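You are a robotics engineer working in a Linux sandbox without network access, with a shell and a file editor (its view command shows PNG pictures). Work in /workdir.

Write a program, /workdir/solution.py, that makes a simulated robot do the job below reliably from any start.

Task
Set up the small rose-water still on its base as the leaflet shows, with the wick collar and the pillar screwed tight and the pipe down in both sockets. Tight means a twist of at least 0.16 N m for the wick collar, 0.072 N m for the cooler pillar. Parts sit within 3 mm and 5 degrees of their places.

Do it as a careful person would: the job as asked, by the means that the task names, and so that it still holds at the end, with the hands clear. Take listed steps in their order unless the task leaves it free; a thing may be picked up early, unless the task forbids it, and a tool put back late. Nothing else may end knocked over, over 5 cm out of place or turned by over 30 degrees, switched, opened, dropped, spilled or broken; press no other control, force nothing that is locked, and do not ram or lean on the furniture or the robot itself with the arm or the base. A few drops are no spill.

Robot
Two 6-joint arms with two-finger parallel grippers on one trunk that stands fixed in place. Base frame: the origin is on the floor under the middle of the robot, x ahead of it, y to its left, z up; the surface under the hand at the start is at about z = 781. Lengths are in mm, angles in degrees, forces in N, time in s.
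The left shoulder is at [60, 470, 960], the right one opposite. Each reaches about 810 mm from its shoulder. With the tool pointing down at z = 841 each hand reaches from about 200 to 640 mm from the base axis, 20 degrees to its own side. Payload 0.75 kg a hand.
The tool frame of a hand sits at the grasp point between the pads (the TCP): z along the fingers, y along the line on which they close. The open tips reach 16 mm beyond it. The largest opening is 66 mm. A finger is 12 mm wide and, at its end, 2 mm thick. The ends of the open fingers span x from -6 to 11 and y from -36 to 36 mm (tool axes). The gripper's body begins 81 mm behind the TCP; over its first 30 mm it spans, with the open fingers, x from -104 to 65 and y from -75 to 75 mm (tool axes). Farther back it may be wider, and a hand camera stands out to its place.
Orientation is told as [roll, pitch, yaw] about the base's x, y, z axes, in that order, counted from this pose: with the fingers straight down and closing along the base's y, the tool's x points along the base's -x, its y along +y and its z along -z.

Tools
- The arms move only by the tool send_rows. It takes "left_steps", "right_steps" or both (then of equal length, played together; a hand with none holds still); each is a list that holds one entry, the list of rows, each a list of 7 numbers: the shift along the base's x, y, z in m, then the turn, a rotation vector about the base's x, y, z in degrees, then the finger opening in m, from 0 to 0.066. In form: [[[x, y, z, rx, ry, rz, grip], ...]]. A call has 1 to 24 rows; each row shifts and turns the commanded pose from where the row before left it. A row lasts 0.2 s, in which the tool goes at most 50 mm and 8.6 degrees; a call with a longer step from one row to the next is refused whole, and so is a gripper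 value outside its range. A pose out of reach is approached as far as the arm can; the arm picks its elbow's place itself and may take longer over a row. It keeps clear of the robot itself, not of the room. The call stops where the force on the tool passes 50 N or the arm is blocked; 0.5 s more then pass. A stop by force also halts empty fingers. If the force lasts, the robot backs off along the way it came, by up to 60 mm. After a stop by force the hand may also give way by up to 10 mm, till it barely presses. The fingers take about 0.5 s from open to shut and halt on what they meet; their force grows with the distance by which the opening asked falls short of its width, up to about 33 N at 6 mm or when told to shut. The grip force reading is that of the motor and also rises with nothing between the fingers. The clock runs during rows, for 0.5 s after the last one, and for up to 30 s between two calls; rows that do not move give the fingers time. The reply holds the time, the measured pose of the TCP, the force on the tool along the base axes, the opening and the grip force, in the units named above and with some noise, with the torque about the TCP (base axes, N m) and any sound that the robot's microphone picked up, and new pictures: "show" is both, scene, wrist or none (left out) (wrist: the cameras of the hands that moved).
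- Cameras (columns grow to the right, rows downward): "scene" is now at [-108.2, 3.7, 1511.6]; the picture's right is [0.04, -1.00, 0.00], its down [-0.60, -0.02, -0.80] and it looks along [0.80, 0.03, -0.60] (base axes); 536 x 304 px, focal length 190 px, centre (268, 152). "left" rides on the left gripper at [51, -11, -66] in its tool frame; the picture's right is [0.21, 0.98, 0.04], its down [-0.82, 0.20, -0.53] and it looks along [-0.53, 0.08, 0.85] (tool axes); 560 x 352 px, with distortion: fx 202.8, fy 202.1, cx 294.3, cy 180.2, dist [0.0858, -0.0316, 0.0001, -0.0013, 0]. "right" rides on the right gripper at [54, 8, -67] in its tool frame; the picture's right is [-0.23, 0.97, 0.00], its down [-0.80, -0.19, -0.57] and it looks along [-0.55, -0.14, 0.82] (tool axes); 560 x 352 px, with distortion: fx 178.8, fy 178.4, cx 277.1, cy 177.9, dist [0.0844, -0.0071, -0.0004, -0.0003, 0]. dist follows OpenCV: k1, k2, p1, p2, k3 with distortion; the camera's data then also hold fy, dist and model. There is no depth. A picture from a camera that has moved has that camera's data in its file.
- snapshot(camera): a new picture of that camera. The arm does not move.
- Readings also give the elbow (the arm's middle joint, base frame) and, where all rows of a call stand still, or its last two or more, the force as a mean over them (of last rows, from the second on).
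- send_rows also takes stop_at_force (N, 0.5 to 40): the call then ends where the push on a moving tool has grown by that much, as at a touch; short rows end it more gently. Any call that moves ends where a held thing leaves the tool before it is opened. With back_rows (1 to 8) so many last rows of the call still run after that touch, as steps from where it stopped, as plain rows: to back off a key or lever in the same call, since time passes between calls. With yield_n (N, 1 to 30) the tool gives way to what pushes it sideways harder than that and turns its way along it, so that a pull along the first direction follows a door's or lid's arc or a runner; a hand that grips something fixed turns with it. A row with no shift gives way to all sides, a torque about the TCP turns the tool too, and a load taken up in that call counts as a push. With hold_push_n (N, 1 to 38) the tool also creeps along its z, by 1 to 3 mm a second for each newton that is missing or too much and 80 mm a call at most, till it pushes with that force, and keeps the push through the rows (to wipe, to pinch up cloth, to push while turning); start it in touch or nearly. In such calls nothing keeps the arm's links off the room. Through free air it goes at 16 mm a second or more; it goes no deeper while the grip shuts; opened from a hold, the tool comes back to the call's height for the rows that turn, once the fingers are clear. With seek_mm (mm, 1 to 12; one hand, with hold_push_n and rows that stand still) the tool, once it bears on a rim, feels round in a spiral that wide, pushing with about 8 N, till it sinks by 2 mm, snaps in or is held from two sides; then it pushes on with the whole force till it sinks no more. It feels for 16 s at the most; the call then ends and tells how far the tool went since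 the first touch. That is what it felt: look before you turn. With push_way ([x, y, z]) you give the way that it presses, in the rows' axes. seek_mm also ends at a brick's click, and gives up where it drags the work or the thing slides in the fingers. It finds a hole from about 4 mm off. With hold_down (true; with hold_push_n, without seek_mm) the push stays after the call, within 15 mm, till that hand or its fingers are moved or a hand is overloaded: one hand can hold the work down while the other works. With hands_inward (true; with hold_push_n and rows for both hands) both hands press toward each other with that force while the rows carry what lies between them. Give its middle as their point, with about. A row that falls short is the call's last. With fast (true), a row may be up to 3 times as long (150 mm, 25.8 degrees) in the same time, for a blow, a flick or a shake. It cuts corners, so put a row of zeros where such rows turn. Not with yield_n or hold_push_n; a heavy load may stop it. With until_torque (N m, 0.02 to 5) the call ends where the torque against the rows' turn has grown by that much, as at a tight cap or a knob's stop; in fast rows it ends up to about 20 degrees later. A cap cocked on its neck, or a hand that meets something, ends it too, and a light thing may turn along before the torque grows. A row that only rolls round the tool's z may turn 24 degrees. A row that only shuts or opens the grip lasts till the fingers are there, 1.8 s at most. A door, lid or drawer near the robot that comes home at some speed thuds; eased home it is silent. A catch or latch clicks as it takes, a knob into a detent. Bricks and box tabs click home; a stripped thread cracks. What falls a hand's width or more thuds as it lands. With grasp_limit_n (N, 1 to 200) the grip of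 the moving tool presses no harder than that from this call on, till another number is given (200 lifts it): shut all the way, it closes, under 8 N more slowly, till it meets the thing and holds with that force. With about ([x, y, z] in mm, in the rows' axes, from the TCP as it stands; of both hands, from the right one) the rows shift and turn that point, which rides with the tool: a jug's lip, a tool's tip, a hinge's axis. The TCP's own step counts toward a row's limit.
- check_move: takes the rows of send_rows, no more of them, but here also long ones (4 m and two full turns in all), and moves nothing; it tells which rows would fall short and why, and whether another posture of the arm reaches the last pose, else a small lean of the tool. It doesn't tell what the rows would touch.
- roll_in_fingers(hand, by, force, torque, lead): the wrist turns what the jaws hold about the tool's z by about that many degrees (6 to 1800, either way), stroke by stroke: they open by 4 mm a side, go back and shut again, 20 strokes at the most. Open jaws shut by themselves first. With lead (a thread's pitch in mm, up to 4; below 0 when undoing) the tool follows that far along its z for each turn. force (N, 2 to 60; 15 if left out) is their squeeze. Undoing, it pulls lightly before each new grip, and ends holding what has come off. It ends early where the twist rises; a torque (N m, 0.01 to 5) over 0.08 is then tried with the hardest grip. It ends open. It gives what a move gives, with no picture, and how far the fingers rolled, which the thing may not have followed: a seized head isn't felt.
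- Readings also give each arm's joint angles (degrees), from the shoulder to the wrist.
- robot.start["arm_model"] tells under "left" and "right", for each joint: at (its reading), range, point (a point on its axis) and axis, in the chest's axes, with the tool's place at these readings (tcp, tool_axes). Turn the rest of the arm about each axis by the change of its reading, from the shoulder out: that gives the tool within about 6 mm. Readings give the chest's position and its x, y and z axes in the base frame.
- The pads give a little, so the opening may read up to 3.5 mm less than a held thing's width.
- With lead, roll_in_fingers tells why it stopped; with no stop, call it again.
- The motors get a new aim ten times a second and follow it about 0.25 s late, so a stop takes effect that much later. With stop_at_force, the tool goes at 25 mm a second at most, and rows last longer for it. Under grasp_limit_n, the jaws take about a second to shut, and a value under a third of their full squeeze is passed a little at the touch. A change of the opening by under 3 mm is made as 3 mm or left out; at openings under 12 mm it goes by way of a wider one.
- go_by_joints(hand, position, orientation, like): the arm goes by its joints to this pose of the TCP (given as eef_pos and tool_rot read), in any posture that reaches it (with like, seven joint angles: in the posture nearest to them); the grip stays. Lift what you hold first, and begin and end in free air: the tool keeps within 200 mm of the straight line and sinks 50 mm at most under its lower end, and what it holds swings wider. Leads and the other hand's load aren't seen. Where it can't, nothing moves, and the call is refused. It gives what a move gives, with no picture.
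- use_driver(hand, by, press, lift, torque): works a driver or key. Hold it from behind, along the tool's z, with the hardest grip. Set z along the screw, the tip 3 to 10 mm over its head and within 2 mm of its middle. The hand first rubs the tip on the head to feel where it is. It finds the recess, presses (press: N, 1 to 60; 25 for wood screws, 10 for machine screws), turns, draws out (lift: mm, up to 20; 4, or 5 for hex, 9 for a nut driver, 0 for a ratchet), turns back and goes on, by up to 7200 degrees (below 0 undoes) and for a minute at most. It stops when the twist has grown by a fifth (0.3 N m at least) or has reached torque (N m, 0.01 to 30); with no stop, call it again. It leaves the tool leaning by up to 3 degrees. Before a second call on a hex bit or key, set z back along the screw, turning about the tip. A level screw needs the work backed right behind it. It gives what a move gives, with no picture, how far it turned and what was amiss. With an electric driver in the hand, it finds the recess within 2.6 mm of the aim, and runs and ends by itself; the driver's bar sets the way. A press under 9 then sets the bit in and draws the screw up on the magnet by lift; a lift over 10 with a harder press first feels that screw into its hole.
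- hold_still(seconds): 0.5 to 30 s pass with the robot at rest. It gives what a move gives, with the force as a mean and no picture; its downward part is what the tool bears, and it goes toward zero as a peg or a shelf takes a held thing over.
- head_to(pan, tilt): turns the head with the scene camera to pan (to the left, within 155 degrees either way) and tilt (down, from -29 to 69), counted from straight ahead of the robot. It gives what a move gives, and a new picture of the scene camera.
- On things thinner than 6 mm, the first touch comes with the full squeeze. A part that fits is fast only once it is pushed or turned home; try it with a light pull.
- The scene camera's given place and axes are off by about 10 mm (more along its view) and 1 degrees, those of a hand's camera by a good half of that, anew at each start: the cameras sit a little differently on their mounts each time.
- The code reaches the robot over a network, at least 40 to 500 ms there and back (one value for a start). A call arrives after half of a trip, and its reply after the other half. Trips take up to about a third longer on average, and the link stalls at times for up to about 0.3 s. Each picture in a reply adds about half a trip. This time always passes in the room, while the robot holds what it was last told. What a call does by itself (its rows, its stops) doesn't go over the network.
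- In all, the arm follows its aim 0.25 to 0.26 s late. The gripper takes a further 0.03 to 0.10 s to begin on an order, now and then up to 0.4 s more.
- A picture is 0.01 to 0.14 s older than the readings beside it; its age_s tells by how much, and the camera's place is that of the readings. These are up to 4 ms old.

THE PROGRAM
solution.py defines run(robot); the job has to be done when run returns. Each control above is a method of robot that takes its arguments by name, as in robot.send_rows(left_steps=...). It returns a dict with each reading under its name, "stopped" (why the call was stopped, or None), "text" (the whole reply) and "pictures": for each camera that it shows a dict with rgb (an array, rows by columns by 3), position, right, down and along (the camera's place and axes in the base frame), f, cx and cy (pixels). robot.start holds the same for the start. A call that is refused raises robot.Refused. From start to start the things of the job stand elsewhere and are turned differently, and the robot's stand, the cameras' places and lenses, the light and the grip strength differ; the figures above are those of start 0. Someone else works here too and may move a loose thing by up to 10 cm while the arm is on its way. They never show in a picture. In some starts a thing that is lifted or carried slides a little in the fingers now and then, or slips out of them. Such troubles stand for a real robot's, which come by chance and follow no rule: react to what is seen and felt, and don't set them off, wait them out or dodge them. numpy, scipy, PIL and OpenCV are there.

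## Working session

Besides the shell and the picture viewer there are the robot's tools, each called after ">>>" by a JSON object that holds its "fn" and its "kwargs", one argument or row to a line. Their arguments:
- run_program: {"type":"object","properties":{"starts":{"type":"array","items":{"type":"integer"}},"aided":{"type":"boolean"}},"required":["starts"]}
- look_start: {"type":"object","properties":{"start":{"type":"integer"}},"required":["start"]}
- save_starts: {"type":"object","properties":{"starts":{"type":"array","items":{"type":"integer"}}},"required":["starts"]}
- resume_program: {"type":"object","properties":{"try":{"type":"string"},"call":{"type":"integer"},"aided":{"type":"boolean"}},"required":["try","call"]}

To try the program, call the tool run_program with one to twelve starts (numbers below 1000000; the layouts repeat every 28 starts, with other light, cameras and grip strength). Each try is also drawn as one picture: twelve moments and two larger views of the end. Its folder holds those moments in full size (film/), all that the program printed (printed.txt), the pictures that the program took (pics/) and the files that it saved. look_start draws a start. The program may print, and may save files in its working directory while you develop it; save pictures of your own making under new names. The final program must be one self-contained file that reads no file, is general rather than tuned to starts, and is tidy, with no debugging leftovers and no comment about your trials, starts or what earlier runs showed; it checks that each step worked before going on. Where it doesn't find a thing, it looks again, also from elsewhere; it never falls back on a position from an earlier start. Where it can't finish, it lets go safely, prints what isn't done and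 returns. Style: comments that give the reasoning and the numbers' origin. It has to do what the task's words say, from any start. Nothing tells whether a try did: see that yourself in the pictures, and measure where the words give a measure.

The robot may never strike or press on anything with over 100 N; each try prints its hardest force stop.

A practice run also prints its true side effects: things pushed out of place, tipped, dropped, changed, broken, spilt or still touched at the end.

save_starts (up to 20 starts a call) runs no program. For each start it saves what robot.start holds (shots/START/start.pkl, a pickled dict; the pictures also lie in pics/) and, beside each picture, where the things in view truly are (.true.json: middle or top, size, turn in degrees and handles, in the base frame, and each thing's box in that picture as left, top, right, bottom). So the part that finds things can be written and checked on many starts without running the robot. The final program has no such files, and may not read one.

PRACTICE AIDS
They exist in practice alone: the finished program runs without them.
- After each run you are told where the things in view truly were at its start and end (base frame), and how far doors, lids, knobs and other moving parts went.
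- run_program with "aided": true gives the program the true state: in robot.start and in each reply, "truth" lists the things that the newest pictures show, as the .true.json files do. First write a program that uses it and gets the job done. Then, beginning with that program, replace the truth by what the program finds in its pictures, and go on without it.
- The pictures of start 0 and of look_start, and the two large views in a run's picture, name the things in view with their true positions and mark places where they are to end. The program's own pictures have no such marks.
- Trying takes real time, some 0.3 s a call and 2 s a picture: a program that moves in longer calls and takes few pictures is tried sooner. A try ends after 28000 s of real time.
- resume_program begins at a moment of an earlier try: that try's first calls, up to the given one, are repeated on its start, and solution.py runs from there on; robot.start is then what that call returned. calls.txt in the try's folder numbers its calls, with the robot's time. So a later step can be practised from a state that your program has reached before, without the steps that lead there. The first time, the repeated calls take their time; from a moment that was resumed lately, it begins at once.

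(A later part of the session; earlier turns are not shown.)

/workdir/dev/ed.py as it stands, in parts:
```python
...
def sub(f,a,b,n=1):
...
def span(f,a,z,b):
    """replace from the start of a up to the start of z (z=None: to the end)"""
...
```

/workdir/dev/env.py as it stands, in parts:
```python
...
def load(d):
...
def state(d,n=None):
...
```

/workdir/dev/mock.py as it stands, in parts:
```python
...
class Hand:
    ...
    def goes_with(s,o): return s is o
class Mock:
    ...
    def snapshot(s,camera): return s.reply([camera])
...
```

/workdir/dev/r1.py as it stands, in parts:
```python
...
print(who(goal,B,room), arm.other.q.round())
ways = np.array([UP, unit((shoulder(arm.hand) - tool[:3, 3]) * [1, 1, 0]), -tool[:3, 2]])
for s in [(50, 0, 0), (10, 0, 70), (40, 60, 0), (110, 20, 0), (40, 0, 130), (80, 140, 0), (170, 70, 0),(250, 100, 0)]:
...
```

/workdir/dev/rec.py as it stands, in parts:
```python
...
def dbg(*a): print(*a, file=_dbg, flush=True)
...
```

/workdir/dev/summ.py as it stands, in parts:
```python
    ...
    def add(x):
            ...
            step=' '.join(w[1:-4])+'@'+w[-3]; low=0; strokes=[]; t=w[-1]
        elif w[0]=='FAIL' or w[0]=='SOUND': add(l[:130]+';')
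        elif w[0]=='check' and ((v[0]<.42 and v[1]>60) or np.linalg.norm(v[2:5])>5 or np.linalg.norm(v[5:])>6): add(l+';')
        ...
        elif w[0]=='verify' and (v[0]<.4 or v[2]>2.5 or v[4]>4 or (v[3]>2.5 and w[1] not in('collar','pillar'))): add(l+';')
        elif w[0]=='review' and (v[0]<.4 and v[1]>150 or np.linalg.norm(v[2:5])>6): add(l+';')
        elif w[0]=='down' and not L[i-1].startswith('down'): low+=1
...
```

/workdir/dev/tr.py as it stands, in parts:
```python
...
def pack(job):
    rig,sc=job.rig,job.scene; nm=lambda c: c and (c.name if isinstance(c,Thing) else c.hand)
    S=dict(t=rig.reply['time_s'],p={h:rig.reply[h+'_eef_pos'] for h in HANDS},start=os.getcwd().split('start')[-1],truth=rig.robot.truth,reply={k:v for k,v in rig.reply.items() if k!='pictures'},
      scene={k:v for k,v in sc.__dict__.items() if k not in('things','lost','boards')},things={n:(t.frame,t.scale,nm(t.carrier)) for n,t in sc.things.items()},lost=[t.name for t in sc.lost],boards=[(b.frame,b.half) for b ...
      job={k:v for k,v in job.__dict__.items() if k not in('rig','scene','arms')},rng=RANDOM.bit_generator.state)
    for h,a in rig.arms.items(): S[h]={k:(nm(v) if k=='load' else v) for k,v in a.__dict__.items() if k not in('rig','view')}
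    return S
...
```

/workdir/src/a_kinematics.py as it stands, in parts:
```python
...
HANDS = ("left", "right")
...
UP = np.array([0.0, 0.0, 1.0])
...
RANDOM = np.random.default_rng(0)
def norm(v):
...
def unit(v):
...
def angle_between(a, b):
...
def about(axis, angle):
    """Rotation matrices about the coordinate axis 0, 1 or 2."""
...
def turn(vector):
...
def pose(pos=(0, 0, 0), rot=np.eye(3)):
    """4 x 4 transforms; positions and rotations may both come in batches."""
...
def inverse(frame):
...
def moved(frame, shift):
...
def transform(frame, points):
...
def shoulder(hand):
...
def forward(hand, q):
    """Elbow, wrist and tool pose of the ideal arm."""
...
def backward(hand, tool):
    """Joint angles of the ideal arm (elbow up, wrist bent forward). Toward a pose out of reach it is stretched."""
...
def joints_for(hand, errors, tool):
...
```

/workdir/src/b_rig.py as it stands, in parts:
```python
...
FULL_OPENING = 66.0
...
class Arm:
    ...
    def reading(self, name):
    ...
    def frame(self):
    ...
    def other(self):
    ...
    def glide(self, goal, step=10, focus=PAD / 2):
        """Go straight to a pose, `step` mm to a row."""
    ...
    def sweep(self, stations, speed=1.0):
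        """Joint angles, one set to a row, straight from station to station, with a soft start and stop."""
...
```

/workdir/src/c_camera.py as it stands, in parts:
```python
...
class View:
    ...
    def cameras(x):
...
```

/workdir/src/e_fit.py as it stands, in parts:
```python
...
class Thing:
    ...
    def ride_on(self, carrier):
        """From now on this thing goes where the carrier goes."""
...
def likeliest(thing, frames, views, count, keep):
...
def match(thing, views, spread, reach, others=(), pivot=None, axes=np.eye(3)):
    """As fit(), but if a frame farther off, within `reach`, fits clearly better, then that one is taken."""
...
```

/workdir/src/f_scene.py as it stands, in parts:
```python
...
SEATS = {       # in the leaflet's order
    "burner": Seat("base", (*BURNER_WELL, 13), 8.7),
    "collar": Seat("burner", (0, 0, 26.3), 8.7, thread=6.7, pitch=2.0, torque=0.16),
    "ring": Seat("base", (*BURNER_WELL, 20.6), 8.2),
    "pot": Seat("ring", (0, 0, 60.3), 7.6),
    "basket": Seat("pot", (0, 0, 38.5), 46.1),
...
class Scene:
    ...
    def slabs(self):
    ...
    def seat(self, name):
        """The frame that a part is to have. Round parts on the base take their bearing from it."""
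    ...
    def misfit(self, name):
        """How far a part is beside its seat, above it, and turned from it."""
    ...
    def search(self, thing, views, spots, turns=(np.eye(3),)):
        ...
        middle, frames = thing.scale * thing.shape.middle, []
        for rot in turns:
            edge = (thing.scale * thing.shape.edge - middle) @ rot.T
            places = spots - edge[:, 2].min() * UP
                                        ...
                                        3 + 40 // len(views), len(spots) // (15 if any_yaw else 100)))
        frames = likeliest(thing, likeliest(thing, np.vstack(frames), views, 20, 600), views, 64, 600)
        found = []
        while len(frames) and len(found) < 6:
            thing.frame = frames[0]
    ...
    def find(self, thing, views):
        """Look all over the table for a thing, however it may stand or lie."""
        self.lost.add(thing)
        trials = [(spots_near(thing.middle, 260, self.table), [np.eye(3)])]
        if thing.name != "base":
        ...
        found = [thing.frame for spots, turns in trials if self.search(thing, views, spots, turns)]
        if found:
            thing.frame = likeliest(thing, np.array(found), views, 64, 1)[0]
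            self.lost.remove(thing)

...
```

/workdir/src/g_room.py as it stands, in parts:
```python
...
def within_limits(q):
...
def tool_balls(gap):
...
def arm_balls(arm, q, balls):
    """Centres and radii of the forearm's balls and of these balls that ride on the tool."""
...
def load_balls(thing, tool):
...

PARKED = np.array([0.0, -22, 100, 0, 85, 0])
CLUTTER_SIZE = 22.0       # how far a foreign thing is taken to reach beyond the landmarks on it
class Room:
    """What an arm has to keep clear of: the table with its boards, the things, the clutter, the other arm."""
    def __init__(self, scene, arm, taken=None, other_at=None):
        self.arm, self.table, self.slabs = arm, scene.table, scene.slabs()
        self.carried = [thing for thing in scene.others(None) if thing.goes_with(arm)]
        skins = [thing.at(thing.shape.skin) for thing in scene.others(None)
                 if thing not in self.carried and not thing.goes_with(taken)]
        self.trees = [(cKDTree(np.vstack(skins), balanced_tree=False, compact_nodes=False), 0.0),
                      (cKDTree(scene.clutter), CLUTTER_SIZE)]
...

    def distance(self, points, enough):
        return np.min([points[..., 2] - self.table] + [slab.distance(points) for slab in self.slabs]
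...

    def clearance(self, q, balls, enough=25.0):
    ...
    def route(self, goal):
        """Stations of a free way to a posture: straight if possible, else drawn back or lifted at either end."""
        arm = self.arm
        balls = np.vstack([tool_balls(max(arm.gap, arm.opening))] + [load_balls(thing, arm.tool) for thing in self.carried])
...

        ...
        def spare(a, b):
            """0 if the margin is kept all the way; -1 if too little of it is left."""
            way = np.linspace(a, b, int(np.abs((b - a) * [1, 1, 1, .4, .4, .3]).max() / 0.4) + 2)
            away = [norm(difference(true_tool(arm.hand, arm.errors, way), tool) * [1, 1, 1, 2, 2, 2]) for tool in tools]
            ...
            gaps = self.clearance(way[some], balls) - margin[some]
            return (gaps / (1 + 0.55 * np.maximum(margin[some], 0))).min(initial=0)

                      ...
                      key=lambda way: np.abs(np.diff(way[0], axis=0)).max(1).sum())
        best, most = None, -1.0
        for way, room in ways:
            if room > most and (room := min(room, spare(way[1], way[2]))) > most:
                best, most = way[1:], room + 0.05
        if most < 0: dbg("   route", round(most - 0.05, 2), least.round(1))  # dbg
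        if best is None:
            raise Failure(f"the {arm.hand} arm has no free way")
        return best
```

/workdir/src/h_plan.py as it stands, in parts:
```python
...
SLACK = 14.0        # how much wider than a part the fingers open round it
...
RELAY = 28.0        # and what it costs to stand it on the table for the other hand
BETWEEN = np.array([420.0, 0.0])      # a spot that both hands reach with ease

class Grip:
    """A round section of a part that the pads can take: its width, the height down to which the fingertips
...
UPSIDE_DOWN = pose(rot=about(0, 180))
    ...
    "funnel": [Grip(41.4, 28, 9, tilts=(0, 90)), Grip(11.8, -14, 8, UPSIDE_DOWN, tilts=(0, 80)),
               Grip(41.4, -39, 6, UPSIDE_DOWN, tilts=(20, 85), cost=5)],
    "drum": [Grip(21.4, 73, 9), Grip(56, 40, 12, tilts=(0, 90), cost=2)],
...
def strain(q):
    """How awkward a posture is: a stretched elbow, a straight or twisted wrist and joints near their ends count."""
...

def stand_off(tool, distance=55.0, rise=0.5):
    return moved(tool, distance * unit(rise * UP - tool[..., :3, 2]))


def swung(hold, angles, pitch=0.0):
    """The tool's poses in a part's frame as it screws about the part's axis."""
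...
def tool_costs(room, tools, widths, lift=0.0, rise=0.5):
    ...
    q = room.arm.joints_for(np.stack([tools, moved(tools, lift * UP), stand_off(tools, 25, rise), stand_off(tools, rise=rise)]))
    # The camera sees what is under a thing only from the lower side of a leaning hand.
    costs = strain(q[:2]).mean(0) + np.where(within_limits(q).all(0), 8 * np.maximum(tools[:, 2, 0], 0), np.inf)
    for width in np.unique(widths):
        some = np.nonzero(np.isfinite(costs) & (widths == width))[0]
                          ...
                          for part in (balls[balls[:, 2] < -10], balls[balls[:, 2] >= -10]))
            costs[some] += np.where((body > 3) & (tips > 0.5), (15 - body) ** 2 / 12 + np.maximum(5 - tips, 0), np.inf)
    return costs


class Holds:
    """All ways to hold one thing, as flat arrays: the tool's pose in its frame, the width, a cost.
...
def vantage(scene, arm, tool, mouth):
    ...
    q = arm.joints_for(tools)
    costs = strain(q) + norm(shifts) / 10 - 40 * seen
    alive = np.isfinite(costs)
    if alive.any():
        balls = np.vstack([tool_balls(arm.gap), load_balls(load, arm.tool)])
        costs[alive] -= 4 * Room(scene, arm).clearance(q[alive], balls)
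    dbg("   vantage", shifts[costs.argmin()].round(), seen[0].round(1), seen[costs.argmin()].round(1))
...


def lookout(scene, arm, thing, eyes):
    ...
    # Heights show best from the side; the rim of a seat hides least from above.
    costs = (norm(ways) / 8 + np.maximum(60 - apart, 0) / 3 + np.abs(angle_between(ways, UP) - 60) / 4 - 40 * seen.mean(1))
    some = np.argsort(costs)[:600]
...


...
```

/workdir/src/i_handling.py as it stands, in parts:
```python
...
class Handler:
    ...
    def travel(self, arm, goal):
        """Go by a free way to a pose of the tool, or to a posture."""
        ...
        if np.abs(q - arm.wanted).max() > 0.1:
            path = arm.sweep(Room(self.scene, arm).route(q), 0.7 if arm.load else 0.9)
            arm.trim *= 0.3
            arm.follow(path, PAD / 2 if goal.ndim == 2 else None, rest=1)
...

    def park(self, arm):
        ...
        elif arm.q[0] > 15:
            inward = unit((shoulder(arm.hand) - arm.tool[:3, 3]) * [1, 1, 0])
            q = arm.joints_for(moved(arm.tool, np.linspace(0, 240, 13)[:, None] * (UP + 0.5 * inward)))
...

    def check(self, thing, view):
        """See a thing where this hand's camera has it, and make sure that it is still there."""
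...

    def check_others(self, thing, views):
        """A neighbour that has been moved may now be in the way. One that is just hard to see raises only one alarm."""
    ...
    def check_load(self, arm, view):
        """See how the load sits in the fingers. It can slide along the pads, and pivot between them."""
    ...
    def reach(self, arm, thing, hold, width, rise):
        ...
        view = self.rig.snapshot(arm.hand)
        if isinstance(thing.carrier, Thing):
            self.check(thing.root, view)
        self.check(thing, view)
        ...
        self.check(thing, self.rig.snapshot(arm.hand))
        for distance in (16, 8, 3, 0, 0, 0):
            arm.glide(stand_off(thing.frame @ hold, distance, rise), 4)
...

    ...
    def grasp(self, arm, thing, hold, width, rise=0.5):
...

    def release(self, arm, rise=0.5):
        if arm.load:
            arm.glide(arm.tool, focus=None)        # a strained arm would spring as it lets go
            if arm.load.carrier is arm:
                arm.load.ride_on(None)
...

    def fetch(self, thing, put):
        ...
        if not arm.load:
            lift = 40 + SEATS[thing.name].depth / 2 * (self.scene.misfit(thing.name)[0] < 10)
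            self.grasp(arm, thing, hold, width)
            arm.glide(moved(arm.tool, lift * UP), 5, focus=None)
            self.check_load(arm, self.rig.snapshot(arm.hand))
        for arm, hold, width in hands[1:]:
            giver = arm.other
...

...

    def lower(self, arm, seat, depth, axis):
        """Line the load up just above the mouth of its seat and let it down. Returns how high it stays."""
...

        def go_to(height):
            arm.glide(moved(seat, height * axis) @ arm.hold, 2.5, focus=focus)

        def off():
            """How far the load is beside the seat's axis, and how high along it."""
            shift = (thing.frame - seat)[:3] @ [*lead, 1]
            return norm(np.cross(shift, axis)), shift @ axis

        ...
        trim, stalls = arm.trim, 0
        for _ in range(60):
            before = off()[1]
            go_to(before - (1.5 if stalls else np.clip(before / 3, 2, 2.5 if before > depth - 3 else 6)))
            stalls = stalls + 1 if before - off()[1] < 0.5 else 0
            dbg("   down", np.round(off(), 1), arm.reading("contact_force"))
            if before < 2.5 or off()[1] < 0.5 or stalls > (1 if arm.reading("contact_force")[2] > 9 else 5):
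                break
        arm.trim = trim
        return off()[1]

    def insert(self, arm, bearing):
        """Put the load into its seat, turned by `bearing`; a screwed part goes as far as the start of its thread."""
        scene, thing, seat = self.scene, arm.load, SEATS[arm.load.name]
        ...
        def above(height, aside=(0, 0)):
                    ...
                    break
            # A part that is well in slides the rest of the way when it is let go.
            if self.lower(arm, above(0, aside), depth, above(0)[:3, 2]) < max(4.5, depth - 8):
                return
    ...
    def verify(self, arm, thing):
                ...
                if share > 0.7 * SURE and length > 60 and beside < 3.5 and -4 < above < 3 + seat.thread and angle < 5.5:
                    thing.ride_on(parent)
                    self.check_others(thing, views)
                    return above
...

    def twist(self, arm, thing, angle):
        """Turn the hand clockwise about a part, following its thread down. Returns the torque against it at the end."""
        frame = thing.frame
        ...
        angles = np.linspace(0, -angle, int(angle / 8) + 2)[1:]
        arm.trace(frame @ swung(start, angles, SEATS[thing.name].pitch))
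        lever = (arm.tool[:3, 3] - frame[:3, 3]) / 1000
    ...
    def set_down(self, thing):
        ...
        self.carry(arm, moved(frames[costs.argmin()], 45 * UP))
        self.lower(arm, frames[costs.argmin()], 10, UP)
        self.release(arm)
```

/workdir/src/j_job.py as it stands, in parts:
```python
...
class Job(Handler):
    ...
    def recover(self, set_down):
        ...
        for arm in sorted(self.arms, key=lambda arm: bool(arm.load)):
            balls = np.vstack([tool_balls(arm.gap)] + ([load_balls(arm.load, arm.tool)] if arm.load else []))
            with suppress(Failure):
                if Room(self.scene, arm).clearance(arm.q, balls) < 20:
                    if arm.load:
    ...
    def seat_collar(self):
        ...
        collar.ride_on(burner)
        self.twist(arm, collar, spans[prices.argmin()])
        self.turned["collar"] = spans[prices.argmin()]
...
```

```bash
cd /workdir; cp -r src old/src5; cd dev; cat ed.py; cat > e1.py <<'EOF'
from ed import *
# --- helpers
sub('g','''PARKED = np.array''','''def hand_and_load(arm):
    return np.vstack([tool_balls(arm.gap)] + ([load_balls(arm.load, arm.tool)] if arm.load else []))


def inward(arm, tool):
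    return unit((shoulder(arm.hand) - tool[:3, 3]) * [1, 1, 0])


PARKED = np.array''')
sub('g','ways = np.array([UP, unit((shoulder(arm.hand) - tool[:3, 3]) * [1, 1, 0]), -tool[:3, 2]])','ways = np.array([UP, inward(arm, tool), -tool[:3, 2]])')
sub('g','''        self.arm, self.table, self.slabs = arm, scene.table, scene.slabs()
''','''        self.arm, self.load, self.table, self.slabs = arm, taken or arm.load, scene.table, scene.slabs()
''')
sub('g','''"""Stations of a free way to a posture: straight if possible, else drawn back or lifted at either end."""''',
'''"""Stations of a free way to a posture: straight if possible, else drawn back or lifted at either end.
        With them comes the share of the wanted margin that the way keeps."""''')
sub('g','''            """0 if the margin is kept all the way; -1 if too little of it is left."""
''','')
sub('g','return (gaps / (1 + 0.55 * np.maximum(margin[some], 0))).min(initial=0)','return 1 + (gaps / (1.5 + 0.8 * np.maximum(margin[some], 0))).min(initial=0)')
sub('g','best, most = None, -1.0','best, most = None, 0.0')
sub('g','''if room > most and (room := min(room, spare(way[1], way[2]))) > most:
                best, most = way[1:], room + 0.05
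        if most < 0: dbg("   route", round(most - 0.05, 2), least.round(1))  # dbg''','''if room > most + 0.04 and (room := min(room, spare(way[1], way[2]))) > most + 0.04:
                best, most = way[1:], room
        if most < 0.8: dbg("   route", round(most, 2), least.round(1))  # dbg''')
sub('g','''no free way")
        return best''','''no free way")
        return best, most''')
sub('i','''            path = arm.sweep(Room(self.scene, arm).route(q), 0.7 if arm.load else 0.9)
''','''            stations, room = Room(self.scene, arm).route(q)
            path = arm.sweep(stations, (0.7 if arm.load else 0.9) * max(room, 0.3))
''')
span('i','            inward = unit((shoulder(arm.hand) - arm.tool','    def check(self, thing, view):','''            q = arm.joints_for(moved(arm.tool, np.linspace(0, 240, 13)[:, None] * (UP + 0.5 * inward(arm, arm.tool))))
            q[:, 0] = 10
            self.travel(arm, q[np.argmax(within_limits(q) * Room(self.scene, arm).clearance(q, hand_and_load(arm), 35))])

''')
sub('j','''            balls = np.vstack([tool_balls(arm.gap)] + ([load_balls(arm.load, arm.tool)] if arm.load else []))
''','')
sub('j','clearance(arm.q, balls) < 20','clearance(arm.q, hand_and_load(arm)) < 20')
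sub('h','''        balls = np.vstack([tool_balls(arm.gap), load_balls(load, arm.tool)])
        costs[alive] -= 4 * Room(scene, arm).clearance(q[alive], balls)''','''        costs[alive] -= 4 * Room(scene, arm).clearance(q[alive], hand_and_load(arm))''')
# --- shoulder
sub('h','''def stand_off(tool, distance=55.0, rise=0.5):
    return moved(tool, distance * unit(rise * UP - tool[..., :3, 2]))
''','''def burden(q, load):
    """What the moment on the shoulder costs. With the masses of the arm itself, it lifts 1.34 kg m but not 1.41."""
    elbow, wrist, tool = forward("right", q * [0, 1, 1, 1, 1, 1])
    levers = (np.stack([elbow, wrist, tool[..., :3, 3]], -2) - shoulder("right"))[..., 0] / 1000
    return (np.maximum(levers @ [0.87, 0.83, 0.44 + MASSES.get(load and load.name, 0.1)] - 1.25, 0) / 0.03) ** 2


def stand_off(tool, distance=55.0, rise=0.5):
    """The tool drawn back and up, along the faces of its pads."""
    return tool @ pose(distance * unit(rise * tool[..., 2, :3] * [1, 0, 1] - UP))
''')
sub('h','''BETWEEN = np.array''','''MASSES = {"pot": 0.6, "ring": 0.55, "drum": 0.45, "head": 0.4}      # in kg, by how the shoulder sags; the rest is light
BETWEEN = np.array''')
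sub('h','''    # The camera sees what is under a thing only from the lower side of a leaning hand.
    costs = strain(q[:2]).mean(0) + np.where(within_limits(q).all(0), 8 * np.maximum(tools[:, 2, 0], 0), np.inf)
''','''    costs = strain(q[:2]).mean(0) + burden(q[0], room.load)
    # The camera sees what is under a thing only from the lower side of a leaning hand.
    costs += np.where(within_limits(q).all(0), 8 * np.maximum(tools[:, 2, 0], 0), np.inf)
''')
sub('h','costs = strain(q) + norm(shifts) / 10 - 40 * seen','costs = strain(q) + burden(q, load) + norm(shifts) / 10 - 40 * seen')
sub('i','''            lift = 40 + SEATS[thing.name].depth / 2 * (self.scene.misfit(thing.name)[0] < 10)
            self.grasp(arm, thing, hold, width)
            arm.glide(moved(arm.tool, lift * UP), 5, focus=None)
            self.check_load(arm, self.rig.snapshot(arm.hand))
''','''            self.grasp(arm, thing, hold, width)
            self.lift(arm, 40 + SEATS[thing.name].depth / 2 * (self.scene.misfit(thing.name)[0] < 10))
            self.check_load(arm, self.rig.snapshot(arm.hand))
''')
sub('i','''    def release(self, arm, rise=0.5):''','''    def lift(self, arm, height):
        """If the shoulder stalls under the load, that is drawn nearer, on the side where there is room."""
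        start = arm.tool
        arm.glide(moved(start, height * UP), 5, focus=None)
        if arm.tool[2, 3] < start[2, 3] + height / 3 and burden(arm.q, arm.load):
            tools = moved(start, 15 * UP + 50 * about(2, [0, -25, 25, -45, 45]) @ inward(arm, start))
            nearer = tools[Room(self.scene, arm).clearance(arm.joints_for(tools), hand_and_load(arm), 8).argmax()]
            dbg("FAIL stall")
            arm.glide(moved(nearer, (height - 15) * UP), 5, focus=None)

    def release(self, arm, rise=0.5):''')
sub('j','''                    if arm.load:
                        arm.glide(moved(arm.tool, (-40 if arm is self.burner_holder else 40) * UP), 5, focus=None)
                    else:''','''                    if arm.load:
                        self.lift(arm, -40 if arm is self.burner_holder else 40)
                    else:''')
# --- lowering
span('i','    def lower(self, arm, seat, depth, axis):','        def go_to(height):','''    def lower(self, arm, seat, depth, axis, floor=0.5):
        """Line the load up just above the mouth of its seat and let it down, as far as `floor` at the most.
        Returns how high it stays. seat() gives the seat's frame, which may be in the other hand and give way."""
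        thing, lead = arm.load, self.scene.scale * SEATS[arm.load.name].lead
        focus = transform(thing.local, lead[None])[0]

''')
sub('i','moved(seat, height * axis)','moved(seat(), height * axis)')
sub('i','(thing.frame - seat)[:3]','(thing.frame - seat())[:3]')
span('i','''        for _ in range(60):
            before = off()[1]''','    def insert(self','''        for _ in range(60):
            before = off()[1]
            go_to(before - (1.5 if stalls else np.clip(before / 3, 2, 2.5 if before > depth - 8 else 6)))
            stalls, pressed = stalls + 1 if before - off()[1] < 0.5 else 0, arm.reading("contact_force")[2] > 9
            jammed = pressed and off()[0] > 3 and off()[1] > 4.5       # it is levering the hand aside
            dbg("   down", np.round(off(), 1), arm.reading("contact_force"))
            if before < floor + 2 or off()[1] < floor or stalls > (1 if pressed else 5) or jammed:
                break
        arm.trim = trim
        return np.inf if jammed else off()[1]

''')
sub('i','''            # A part that is well in slides the rest of the way when it is let go.
            if self.lower(arm, above(0, aside), depth, above(0)[:3, 2]) < max(4.5, depth - 8):''','''            # A thread has to be felt. Any other part that is well in slides the rest of the way when it is let go.
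            height = self.lower(arm, partial(above, 0, aside), depth, above(0)[:3, 2], -7 if seat.thread else 0.5)
            if height < max(4.5, depth - 8):''')
sub('i','self.lower(arm, frames[costs.argmin()], 10, UP)','self.lower(arm, lambda: frames[costs.argmin()], 10, UP)')
sub('a','import lru_cache','import lru_cache, partial') if 'import lru_cache' in open('../src/a_kinematics.py').read() else print('IMPORT?')
sub('i','def twist(self, arm, thing, angle):','def twist(self, arm, thing, angle, press=0.0):')
sub('i','''following its thread down. Returns the torque against it at the end."""''','''following its thread down and going `press` mm beyond that.
        Returns the torque against the turn at its end."""''')
sub('i','swung(start, angles, SEATS[thing.name].pitch))','swung(start, angles, SEATS[thing.name].pitch + press * 360 / angle))')
sub('j','self.twist(arm, collar, spans[prices.argmin()])','self.twist(arm, collar, spans[prices.argmin()], press=3)')
# --- collar and burner as one piece
span('i','''        if isinstance(thing.carrier, Thing):
            self.check(thing.root, view)''','        for distance in (16','''        # What rides on the other hand's load is seen with that as one piece.
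        piece = thing.root if thing.goes_with(arm.other) else thing
        if piece is not thing.root:
            self.check(thing.root, view)
        self.check(piece, view)
        if rise:
            self.check_others(thing, [view])
        arm.opening = min(width + SLACK, FULL_OPENING)
        arm.glide(stand_off(thing.frame @ hold, 28, rise))
        self.check(piece, self.rig.snapshot(arm.hand))
''')
sub('i','''                    thing.ride_on(parent)
''','''                    if seat.thread:
                        thing.frame = scene.seat(thing.name) @ pose(np.clip(above, 0, seat.thread) * UP)
                    thing.ride_on(parent)
''')
sub('h','''    costs = (norm(ways) / 8 + np.maximum(60 - apart, 0) / 3 + np.abs(angle_between(ways, UP) - 60) / 4 - 40 * seen.mean(1))''',
'''    costs = (norm(ways) / 8 + np.maximum(60 - apart, 0) / 3 + np.abs(angle_between(ways, thing.frame[:3, 2]) - 60) / 4
             + np.maximum(angle_between(-ways, cameras[:, :3, 2]) - 25, 0) / 3 - 40 * seen.mean(1))''')
# --- cocked parts
span('f','''        frames = likeliest(thing, likeliest(thing, np.vstack(frames), views, 20, 600), views, 64, 600)''','        found = []\n        while len(frames)','''        return self.settle(thing, views, np.vstack(frames))

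    def settle(self, thing, views, frames):
        """Refine the likeliest of these frames, and leave the thing in the first one that proves a sure match."""
        middle = thing.scale * thing.shape.middle
        frames = likeliest(thing, likeliest(thing, frames, views, 20, 600), views, 64, 600)
''')
sub('f','''        """Look all over the table for a thing, however it may stand or lie."""
        self.lost.add(thing)
''','''        """Look all over the table for a thing, however it may stand or lie, and else for where it is caught on its seat."""
        self.lost.add(thing)
''')
sub('f','''        if found:
            thing.frame = likeliest(thing, np.array(found)''','''        if not found and thing.name in SEATS:
            steps = RANDOM.uniform([-15, -15, -3, -30, -30, -30], [15, 15, SEATS[thing.name].depth + 5, 30, 30, 30], (15000, 6))
            middle = pose(thing.scale * thing.shape.middle)
            frames = self.seat(thing.name) @ middle @ pose(steps[:, :3], turn(steps[:, 3:])) @ inverse(middle)
            found = [thing.frame] if self.settle(thing, views, likeliest(thing, frames, views, 6, 2000)) else []
        if found:
            thing.frame = likeliest(thing, np.array(found)''')
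t=open('tr.py').read()
t=t.replace("job={k:v for k,v in job.__dict__.items() if k not in('rig','scene','arms')}","job={k:v for k,v in job.__dict__.items() if k not in('rig','scene','arms','doubted')}")
open('tr.py','w').write(t)
t=open('summ.py').read()
t=t.replace("elif w[0]=='FAIL' or w[0]=='SOUND'","elif w[0] in('FAIL','SOUND','route','gone?','base')").replace("elif w[0]=='review' and (","elif w[0]=='review' and w[1]!='basket' and (")
open('summ.py','w').write(t)
EOF
python3 e1.py; grep -n "import" ../src/a_kinematics.py; cat mock.py
```

```text
import glob
def sub(f,a,b,n=1):
    p=glob.glob(f'/workdir/src/{f}_*.py')[0]; s=open(p).read(); assert s.count(a)==n,(f,s.count(a),a[:70]); open(p,'w').write(s.replace(a,b))
def span(f,a,z,b):
    """replace from the start of a up to the start of z (z=None: to the end)"""
    p=glob.glob(f'/workdir/src/{f}_*.py')[0]; s=open(p).read(); assert s.count(a)==1,(f,s.count(a),a[:70]); i=s.index(a); j=len(s) if z is None else s.index(z,i+1); open(p,'w').write(s[:i]+b+s[j:])
IMPORT?
1:from collections import Counter
2:from contextlib import suppress
3:from functools import cached_property, lru_cache
5:import cv2
6:import numpy as np
7:from scipy import ndimage, sparse
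8:from scipy.linalg import block_diag
9:from scipy.sparse.csgraph import connected_components
10:from scipy.spatial import cKDTree
11:from scipy.spatial.transform import Rotation
"""offline kinematic mock: python3 mock.py LAYOUT[:drop1,drop2[:seed]] ...  (runs /workdir/solution.py built with rec)"""
import sys,os,time,traceback
sys.path.insert(0,'/workdir/dev'); from tab import truth as layout
os.makedirs(f'/tmp/mock{os.getpid()}',exist_ok=True); os.chdir(f'/tmp/mock{os.getpid()}')
exec(compile(open('/workdir/solution.py').read(),'/workdir/solution.py','exec'))
EDG={}
def picture_edges(rgb): return EDG[int(rgb[0,0,0])+256*int(rgb[0,0,1])]
Arm.lag=lambda s,q: s.trim[0]+s.drag*(s.trim[1]-s.trim[0])
def make_scene(s):
    T=layout(s)
    for d in glob.glob(f'/workdir/runs/03*_start{s}/log.pkl')[:1]:
        f=open(d,'rb')
        for _ in range(12): T={**{t['name']:t for t in pickle.load(f)[2].get('truth',[])},**T}
    sc=Scene(); sc.things={n:tthing(n,T) for n in ('base',*SEATS)}; sc.scale=sc.things['base'].scale; sc.things['base'].frame=moved(sc.things['base'].frame,2*UP); sc.table=sc.things['base'].frame[2,3]
    for n,g in (('still pot board',('pot','ring','head','burner','basket')),('still cooler board',('pillar','bottle','drum','pipe','collar'))):
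        sc.boards.append(Slab(pose([*T[n]['centre'][:2],sc.table+22],about(2,T[n]['yaw'])),np.array(T[n]['size'][:2])/2) if n in T else Slab(pose([*np.mean([sc.things[k].middle[:2] for k in g],0),sc.table+22]),np.array([140,110])))
    sc.front=min(t.middle[0] for t in sc.things.values()); sc.clutter=np.zeros((1,3)); return sc
class Hand:
    def __init__(s,h): s.hand=h; s.frame=forward(h,PARKED)[2]; s.gap=66.; s.on=None
    def goes_with(s,o): return s is o
class Mock:
    class Refused(Exception): pass
    def __init__(s,lay,drops,seed):
        s.sc=make_scene(lay); s.H={h:Hand(h) for h in HANDS}; s.t=0.; s.drops=drops; s.rng=np.random.default_rng(seed); s.wait=s.rng.integers(1,9); s.T={h:np.zeros(3) for h in HANDS}
        st=pickle.load(open(f'/workdir/shots/{lay}/start.pkl','rb')); s.pic=st['pictures']; s.br={h:View(h,st).bracket for h in HANDS}; s.start=s.reply()
    def reply(s,cams=(),stopped=None):
        r=dict(time_s=round(s.t,1),stopped=stopped,text='',pictures={})
        for h,a in s.H.items():
            r|={h+'_eef_pos':a.frame[:3,3].tolist(),h+'_tool_rot':Rotation.from_matrix(a.frame[:3,:3]@TOOL_DOWN).as_euler('xyz',degrees=True).tolist(),h+'_joint angles':np.insert(backward(h,a.frame),2,0).tolist(),h+'_finger_gap':round(a.gap,1),h+'_grip_force':0,h+'_contact_force':[0,0,0],h+'_ft_torque':s.T[h].tolist()}
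        for c in cams:
            F=s.H[c].frame@s.br[c]; k=len(EDG)%60000; rgb=np.zeros((352,560,3),np.uint8); rgb[0,0,:2]=k%256,k//256
            r['pictures'][c]=dict(s.pic[c],rgb=rgb,position=F[:3,3],right=F[:3,0],down=F[:3,1],along=F[:3,2]); v=View(c,r); ts=[Thing(t.name,t.frame,t.scale) for t in s.sc.things.values()]
            a=s.rng.uniform(0,7,900); P=[s.rng.uniform(0,[560,352],(900,2))]; N=[np.c_[np.cos(a),np.sin(a)]]
            for t in ts:
                l,n,w=visible_outline(t,v,[o for o in ts if o is not t]); m=(np.sin(l@[.2,.13,.3])<.7); P.append(v.pixels(t.at(l[m]))); N.append(n[m])
            P,N=np.vstack(P),np.vstack(N); P=np.vstack([P+d*N[:,::-1]*[1,-1] for d in(-1,0,1)]); EDG[k]=(P+s.rng.normal(0,.2,P.shape),np.tile(N,(3,1)),np.full(len(P),10.))
            if k>80: EDG[k-80]=None
        return r
    def snapshot(s,camera): return s.reply([camera])
    def head_to(s,**k): return s.reply()
    def go_by_joints(s,hand,position,orientation,like): s.H[hand].frame=pose(position,Rotation.from_euler('xyz',orientation,degrees=True).as_matrix()@TOOL_DOWN); return s.reply()
    def send_rows(s,show=None,grasp_limit_n=None,**steps):
        sc=s.sc; stopped=None
        for k,(rows,) in steps.items():
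            a=s.H[k[:-6]]; o=s.H['left' if a.hand=='right' else 'right']; assert 0<len(rows)<=24; s.T[a.hand]=np.zeros(3)
            for r in map(np.array,rows):
                assert norm(r[:3])<=.05 and norm(r[3:6])<=8.6 and 0<=r[6]<=.066; s.t+=.2
                t=a.on if a.on and a.on.name!='base' else None
                if t and t.carrier is a and SEATS[t.name].thread and norm(r[3:6])>3 and np.all(np.abs(np.subtract(sc.misfit(t.name),[0,SEATS[t.name].thread,0]))<[2,3,4]): t.ride_on(sc.things[SEATS[t.name].parent]); t.frame=sc.seat(t.name)@pose(SEATS[t.name].thread*UP)
                a.frame=pose(a.frame[:3,3]+1000*r[:3],turn(r[3:6])@a.frame[:3,:3]); assert backward(a.hand,a.frame)[2]>12
                if t and SEATS[t.name].thread and sc.seated(t.name):
                    h=max(sc.misfit(t.name)[1]+r[3:6]@t.frame[:3,2]*SEATS[t.name].pitch/360,0); t.frame=sc.seat(t.name)@pose(h*UP); s.T[a.hand]=.3*t.frame[:3,2]*(h<1e-6)
                if r[6]==0 and not a.on and a.gap>0:
                    g,a.gap=a.gap,0.
                    for t in sc.others(sc.things['base']) if s.t>40 else sc.others(None):
                        p=transform(inverse(a.frame),t.at(t.shape.skin)); p=p[(abs(p[:,0]-2.5)<5)&(abs(p[:,2]-6)<10)&(abs(p[:,1])<g/2+1)]
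                        if len(p) and max(np.ptp(p[:,1]),4)>a.gap: a.gap=max(np.ptp(p[:,1]),4); a.on=t
                    if a.on and a.on.name=='collar' and sc.seated('collar') and not o.on: a.on=sc.things['burner']
                    if a.on and not(a.on.name!='base' and SEATS[a.on.name].thread and sc.seated(a.on.name)): a.on.ride_on(a)
                elif r[6]>0:
                    a.gap=1000*r[6]; t,a.on=a.on,None
                    if t and t.name=='base': t.ride_on(None); t.frame=pose([*t.frame[:2,3],sc.table],about(2,heading(t.frame[:3,0])))
                    if t and t.carrier is a:
                        t.ride_on(None); b,h,an=sc.misfit(t.name)
                        if o.on and o.on.goes_with(t): o.on=t; t.ride_on(o)
                        elif b<2.5 and h<SEATS[t.name].depth+2 and an<6: t.ride_on(sc.things[SEATS[t.name].parent]); t.frame=sc.seat(t.name)@pose(SEATS[t.name].thread*UP)
            t=a.on
            if t and t.carrier is a and s.drops and t.name==s.drops[0] and norm(np.array(rows)[:,:3]).sum()>.02:
                s.wait-=2
                if s.wait<=0:
                    s.drops.pop(0); s.wait=s.rng.integers(1,9); a.on=None; a.gap=0.; t.ride_on(None); stopped='the held thing left the tool'; st=lying_turns(t.shape)
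                    while True:
                        R=about(2,s.rng.uniform(0,360))@st[s.rng.integers(len(st))]; xy=s.rng.normal(t.middle[:2],80)[None]; p=sc.ground(xy,.6*t.shape.radius)[0]; e=t.scale*(t.shape.skin[::5]-t.shape.middle)@R.T; p=p-e[:,2].min()*UP
                        if xy[0,0]>sc.front and sc.ground(xy,.6*t.shape.radius)[0,2]==sc.ground(xy,-10)[0,2] and cKDTree(np.vstack([x.at(x.shape.skin[::3]) for x in sc.others(t) if x.name!='base'])).query(p+e)[0].min()>8: break
                    t.frame=pose(p,R)@pose(-t.scale*t.shape.middle); print('   DROP',t.name,p.round(),angle_between(R[:,2],UP).round())
        s.t+=.7; return s.reply([k[:-6] for k in steps] if show else (),stopped)
for arg in sys.argv[1:]:
    lay,drops,seed=(arg.split(':')+['','0'][arg.count(':'):])[:3]; t0=time.time(); _dbg=open(f'/tmp/mock_{arg}.txt','w'); print('##',arg)
    def ex(job):
        job.scene=make_scene(int(lay))
        for a in job.arms: job.rig.snapshot(a.hand)
    Job.explore=ex; Rec.put=lambda *a:0
    try: m=Mock(int(lay),[d for d in drops.split(',') if d],int(seed)); run(m); print('  ',round(m.t),'sim s',round(time.time()-t0),'s; not home:',[n for n in SEATS if not m.sc.seated(n) or m.sc.misfit(n)[1]>.1],flush=True)
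    except Exception: print(''.join(traceback.format_exc().splitlines(True)[-8:]),flush=True)
```

```bash
cd /workdir/dev; python3 - <<'EOF'
from ed import *
sub('a','import cached_property, lru_cache','import cached_property, lru_cache, partial')
t=open('mock.py').read()
t=t.replace("s.gap=66.; s.on=None","s.gap=66.; s.on=None; s.off=np.zeros(3)")
t=t.replace("""                a.frame=pose(a.frame[:3,3]+1000*r[:3],turn(r[3:6])@a.frame[:3,:3]); assert backward(a.hand,a.frame)[2]>12
""","""                a.frame=pose(a.frame[:3,3]+1000*r[:3]-a.off,turn(r[3:6])@a.frame[:3,:3]); assert backward(a.hand,a.frame)[2]>12; a.off=np.zeros(3)
                if t and t.carrier is a and SEATS[t.name].thread and sc.misfit(t.name)[0]<3 and -15<sc.misfit(t.name)[1]<SEATS[t.name].thread: a.off=(SEATS[t.name].thread-sc.misfit(t.name)[1])*t.frame[:3,2]; a.frame=moved(a.frame,a.off)
""")
t=t.replace("'s; not home:'","'s',__import__('resource').getrusage(0).ru_maxrss//1024,'MB; not home:'")
open('mock.py','w').write(t)
EOF
cd ..; python3 dev/build.py rec; (python3 dev/mock.py 2 > /tmp/m2.txt 2>&1 &) ; python3 -m cProfile -o /tmp/prof dev/mock.py 17:drum; cat /tmp/m2.txt; python3 -c "
import pstats; pstats.Stats('/tmp/prof').sort_stats('cumtime').print_stats('solution',22)" | tail -26 | cut -c1-130; grep -h "^pot\|^ring\|^drum\|^head\|^funnel\|route" /tmp/mock_2.txt /tmp/mock_17:drum.txt
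```

```text
## 17:drum
    self.insert(arm, bearings[costs.argmin()])
    ~~~~~~~~~~~^^^^^^^^^^^^^^^^^^^^^^^^^^^^^^^
  File "/workdir/solution.py", line 1810, in insert
    height = self.lower(arm, partial(above, 0, aside), depth, above(0)[:3, 2], -7 if seat.thread else 0.5)
  File "/workdir/solution.py", line 1773, in lower
    dbg("   above", height, np.round(np.subtract(off(), [0, depth]), 1), angle_between(thing.frame[:3, 2], seat[:3, 2]).round(1), arm.reading("contact_force"))
                                                                                                           ~~~~^^^^^^^
TypeError: 'functools.partial' object is not subscriptable


   ncalls  tottime  percall  cumtime  percall filename:lineno(function)
        1    0.000    0.000    7.999    7.999 /workdir/solution.py:2154(run)
        1    0.000    0.000    7.997    7.997 /workdir/solution.py:2132(work)
        1    0.000    0.000    7.665    7.665 /workdir/solution.py:2049(seat)
        1    0.000    0.000    7.665    7.665 /workdir/solution.py:1848(place)
       90    0.068    0.001    5.557    0.062 /workdir/solution.py:1236(clearance)
        9    0.002    0.000    5.186    0.576 /workdir/solution.py:1356(tool_costs)
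        8    0.002    0.000    5.161    0.645 /workdir/solution.py:1392(costs_at)
       39    0.004    0.000    5.095    0.131 /workdir/solution.py:1366(<genexpr>)
      180    2.621    0.015    3.841    0.021 /workdir/solution.py:1232(distance)
        1    0.000    0.000    3.577    3.577 /workdir/solution.py:1721(fetch)
        1    0.000    0.000    3.098    3.098 /workdir/solution.py:1457(plan_passage)
        3    0.000    0.000    2.790    0.930 /workdir/solution.py:1853(<genexpr>)
        2    0.000    0.000    2.790    1.395 /workdir/solution.py:1520(direct_cost)
        4    0.000    0.000    2.525    0.631 /workdir/solution.py:1528(<lambda>)
       90    1.315    0.015    1.458    0.016 /workdir/solution.py:1193(ball_gap)
        1    0.000    0.000    1.262    1.262 /workdir/solution.py:1790(insert)
      540    0.057    0.000    1.176    0.002 /workdir/solution.py:956(distance)
      110    0.021    0.000    0.922    0.008 /workdir/solution.py:782(visible_outline)
       20    0.000    0.000    0.821    0.041 /workdir/solution.py:291(call)
        7    0.000    0.000    0.787    0.112 /workdir/solution.py:308(snapshot)
       20    0.000    0.000    0.767    0.038 /workdir/solution.py:2186(f)
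        2    0.000    0.000    0.689    0.345 /workdir/solution.py:1745(sight_seat)
```

```bash
cd /workdir; sed -i 's/angle_between(thing.frame\[:3, 2\], seat\[:3, 2\])/angle_between(thing.frame[:3, 2], seat()[:3, 2])/' src/i_handling.py; python3 dev/build.py rec; (python3 dev/mock.py 2 > /tmp/m2.txt 2>&1 &) ; python3 dev/mock.py 17:drum; sleep 5; cat /tmp/m2.txt; grep -h "^pot\|^ring\|^drum\|^head\|^funnel\|route" /tmp/mock_2.txt /tmp/mock_17:drum.txt
```

```text
## 17:drum
Starting over with the funnel: no hand can bring the funnel to its place.
Starting over with the funnel: no hand can bring the funnel to its place.
Starting over with the funnel: no hand can bring the funnel to its place.
Starting over with the funnel: no hand can bring the funnel to its place.
Starting over with the funnel: no hand can bring the funnel to its place.
Stopped: no hand can bring the funnel to its place. Not done: seat the funnel, seat the drum, seat the pipe.
   1264 sim s 161 s 1054 MB; not home: ['funnel', 'drum', 'pipe']
## 2
The still is set up.
   1271 sim s 126 s 939 MB; not home: []
^^^^^^^^^^^^^^^^^^^^^^^^^^^^^^^
  File "/workdir/solution.py", line 1810, in insert
    height = self.lower(arm, partial(above, 0, aside), depth, above(0)[:3, 2], -7 if seat.thread else 0.5)
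  File "/workdir/solution.py", line 1773, in lower
    dbg("   above", height, np.round(np.subtract(off(), [0, depth]), 1), angle_between(thing.frame[:3, 2], seat()[:3, 2]).round(1), arm.reading("contact_force"))
                                                                                                           ^^^^^^^^^^^
TypeError: 'functools.partial' object is not subscriptable

ring 0.0 [('right', 4, 0)]
ring 0.0 [('left', 4, 5)]
pot 16.6 [('right', 55, 50)]
pot 0.2 [('left', 55, 20)]
head 16.1 [('right', 21, 70)]
funnel 7.7 [('right', 41, 45)]
drum 11.8 [('left', 21, 60)]
ring 1.8 [('right', 4, 35)]
pot 5.0 [('right', 57, 50)]
head 2.8 [('right', 22, 45)]
```

```bash
cd /workdir/dev; python3 - <<'EOF'
from ed import *
span('g','        self.trees = [(cKDTree','    def distance(self, points, enough)','''        centres, radii = arm_balls(arm.other, arm.other.q if other_at is None else other_at, tool_balls(arm.other.gap))
        self.other = centres[radii > 10], radii[radii > 10]
        self.trees = [(cKDTree(np.vstack(skins), balanced_tree=False, compact_nodes=False), 0.0),
                      (cKDTree(scene.clutter), CLUTTER_SIZE), (cKDTree(centres[radii <= 10]), 3.0)]

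''')
EOF
grep -A3 '"funnel": Shape' ../src/d_shapes.py; cat > f1.py <<'EOF'
from env import *
from tab import truth as layout
for s in range(28):
    T=layout(s)
    if 'drip funnel' in T:
        t=T['drip funnel']; d=min(norm((np.array(t['centre'])-shoulder(h))[:2]) for h in HANDS)
        print(s,round(d),round(t['tilt']),end=' | ')
print()
job=state('039s17',14); sc=job.scene; th=sc.things['funnel']; arm=job.rig.arms['left']
print(th.frame[:3].round(2), -inward(arm,th.frame), sc.clutter[norm(sc.clutter-th.middle)<200].round())
H=Holds(th); room=Room(sc,arm,th,PARKED); tools=th.frame@H.tools; q=arm.joints_for(tools); ok=np.isfinite(strain(q)+H.cost); print(ok.sum())
R=[]
for w in np.unique(H.widths):
    s=np.nonzero(ok&(H.widths==w))[0]
    if not len(s): continue
    B=tool_balls(w+SLACK); b,t=(room.clearance(q[s],p,15) for p in (B[B[:,2]<-10],B[B[:,2]>=-10]))
    for k in np.argsort(-np.minimum(b-3,t))[:6]: print(round(w),q[s[k]].round(),strain(q[s[k]]).round(),b[k].round(1),t[k].round(1),angle_between(H.tools[s[k],:3,2],-UP).round())
EOF
python3 f1.py; python3 pics.py 0.9 039s17:1-3
```

```text
    "funnel": Shape(lathe(["brass", (3.4, 0), (4.2, 0), (5.9, 5.9), (5.9, 15.6), (9.7, 15.6), (20.7, 30.4), (20.7, 39.7),
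                           (20.2, 39.7), (20.2, 30.6), (5.3, 17), "dark", (3.4, 0)])),
    "drum": Shape(
        lathe(["brass", (0, 0), (3.5, 0), (3.5, 13.3), "copper", (28, 13.3), (28, 18.3), "brass", (28, 20.1), "copper",
0 289 0 | 1 345 0 | 2 420 63 | 3 369 63 | 4 259 0 | 5 382 63 | 6 345 62 | 7 369 0 | 8 347 0 | 9 462 0 | 10 447 0 | 11 364 0 | 12 340 0 | 13 516 0 | 14 409 0 | 15 326 63 | 16 408 0 | 17 686 63 | 18 344 62 | 19 426 0 | 20 514 0 | 21 282 0 | 22 300 0 | 23 371 0 | 24 588 0 | 25 407 0 | 26 381 0 | 27 430 0 | 
[[ -0.03   0.98   0.19 705.21]
 [ -0.44   0.16  -0.88 270.88]
 [ -0.9   -0.11   0.43 792.25]] [ 0.96 -0.29 -0.  ] []
194
12 [ 10.  65.  39.  33.  53. -81.] 4.0 -1.5 -0.5 100.0
12 [  9.  64.  43.  41.  51. -88.] 3.0 -4.6 -0.1 105.0
12 [ 12.  57.  57.  36.  34. -88.] 0.0 -7.5 -5.4 100.0
12 [10. 64. 40. 33. 52. 98.] 4.0 -8.9 -0.1 100.0
12 [ 8. 64. 44. 41. 51. 91.] 3.0 -10.8 -0.1 105.0
12 [  7.  64.  45.  49.  50. -96.] 3.0 -11.4 -0.1 110.0
42 [ 18.  64.  36.   5.  50. -56.] 5.0 0.2 2.2 85.0
42 [ 15.  59.  49.  21.  39. -71.] 0.0 -0.8 5.3 95.0
42 [ 17.  61.  43.  12.  44. -63.] 2.0 -1.7 2.2 90.0
42 [ 23.  64.  37. -17.  50. -36.] 5.0 -2.7 -1.1 75.0
42 [ 14.  58.  52.  32.  36. -82.] 0.0 -3.1 4.7 100.0
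42 [ 22.  60.  46. -13.  40. -39.] 1.0 -3.5 -1.4 80.0
```

View /workdir/dev/m1.png

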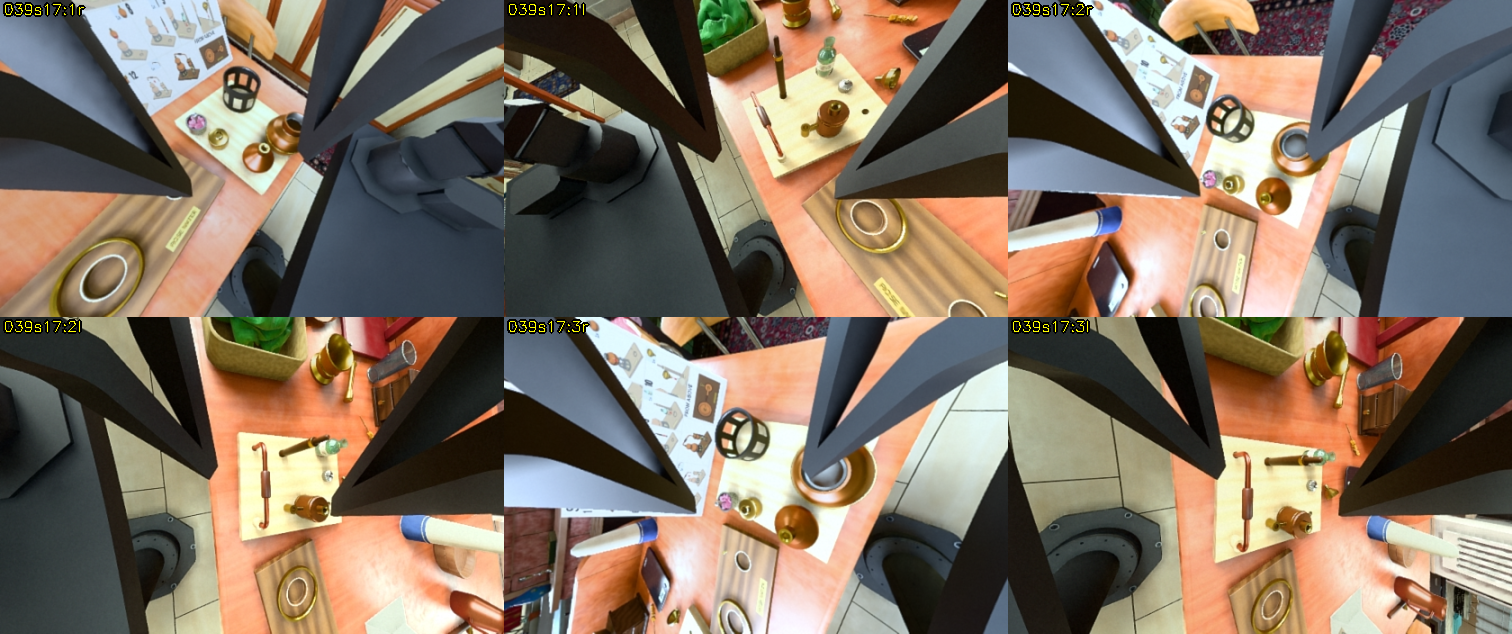

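```bash
cd /workdir/dev; python3 - <<'EOF'
from ed import *
sub('h','''            costs[some] += np.where((body > 3) & (tips > 0.5), (15 - body) ** 2 / 12 + np.maximum(5 - tips, 0), np.inf)
''','''            # Where the hand comes within its own error of something, it may brush that: a last resort.
            brush = np.maximum(np.maximum(3 - body, 1.5 - 3 * tips), 0)
            costs[some] += (15 - body) ** 2 / 12 + np.maximum(5 - tips, 0) + np.where(brush < 4, 20 * brush, np.inf)
''')
sub('h','''               Grip(41.4, -39, 6, UPSIDE_DOWN, tilts=(20, 85), cost=5)],''','''               Grip(41.4, -39, 6, UPSIDE_DOWN, tilts=(20, 115), cost=5)],''')
EOF
cd ..; python3 dev/build.py rec; (python3 dev/mock.py 21:pipe > /tmp/m2.txt 2>&1 &) ; python3 dev/mock.py 17:drum; sleep 15; cat /tmp/m2.txt; grep -h "^pot\|^ring\|^drum\|^head\|^funnel\|route\|^pipe" /tmp/mock_21:pipe.txt /tmp/mock_17:drum.txt
```

```text
## 17:drum
Starting over with the funnel: no hand can bring the funnel to its place.
Starting over with the funnel: no hand can bring the funnel to its place.
Starting over with the funnel: no hand can bring the funnel to its place.
Starting over with the funnel: no hand can bring the funnel to its place.
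Starting over with the funnel: no hand can bring the funnel to its place.
Stopped: no hand can bring the funnel to its place. Not done: seat the funnel, seat the drum, seat the pipe.
   1264 sim s 187 s 427 MB; not home: ['funnel', 'drum', 'pipe']
ring 0.1 [('right', 4, 15)]
pot 0.5 [('right', 58, 30)]
head 1.4 [('right', 22, 35)]
funnel 0.0 [('right', 43, 0)]
drum 33.3 [('left', 22, 40), ('right', 58, 80)]
pipe 36.5 [('left', 18, 73), ('right', 18, 51)]
ring 1.8 [('right', 4, 35)]
pot 5.0 [('right', 57, 50)]
head 2.8 [('right', 22, 45)]
```

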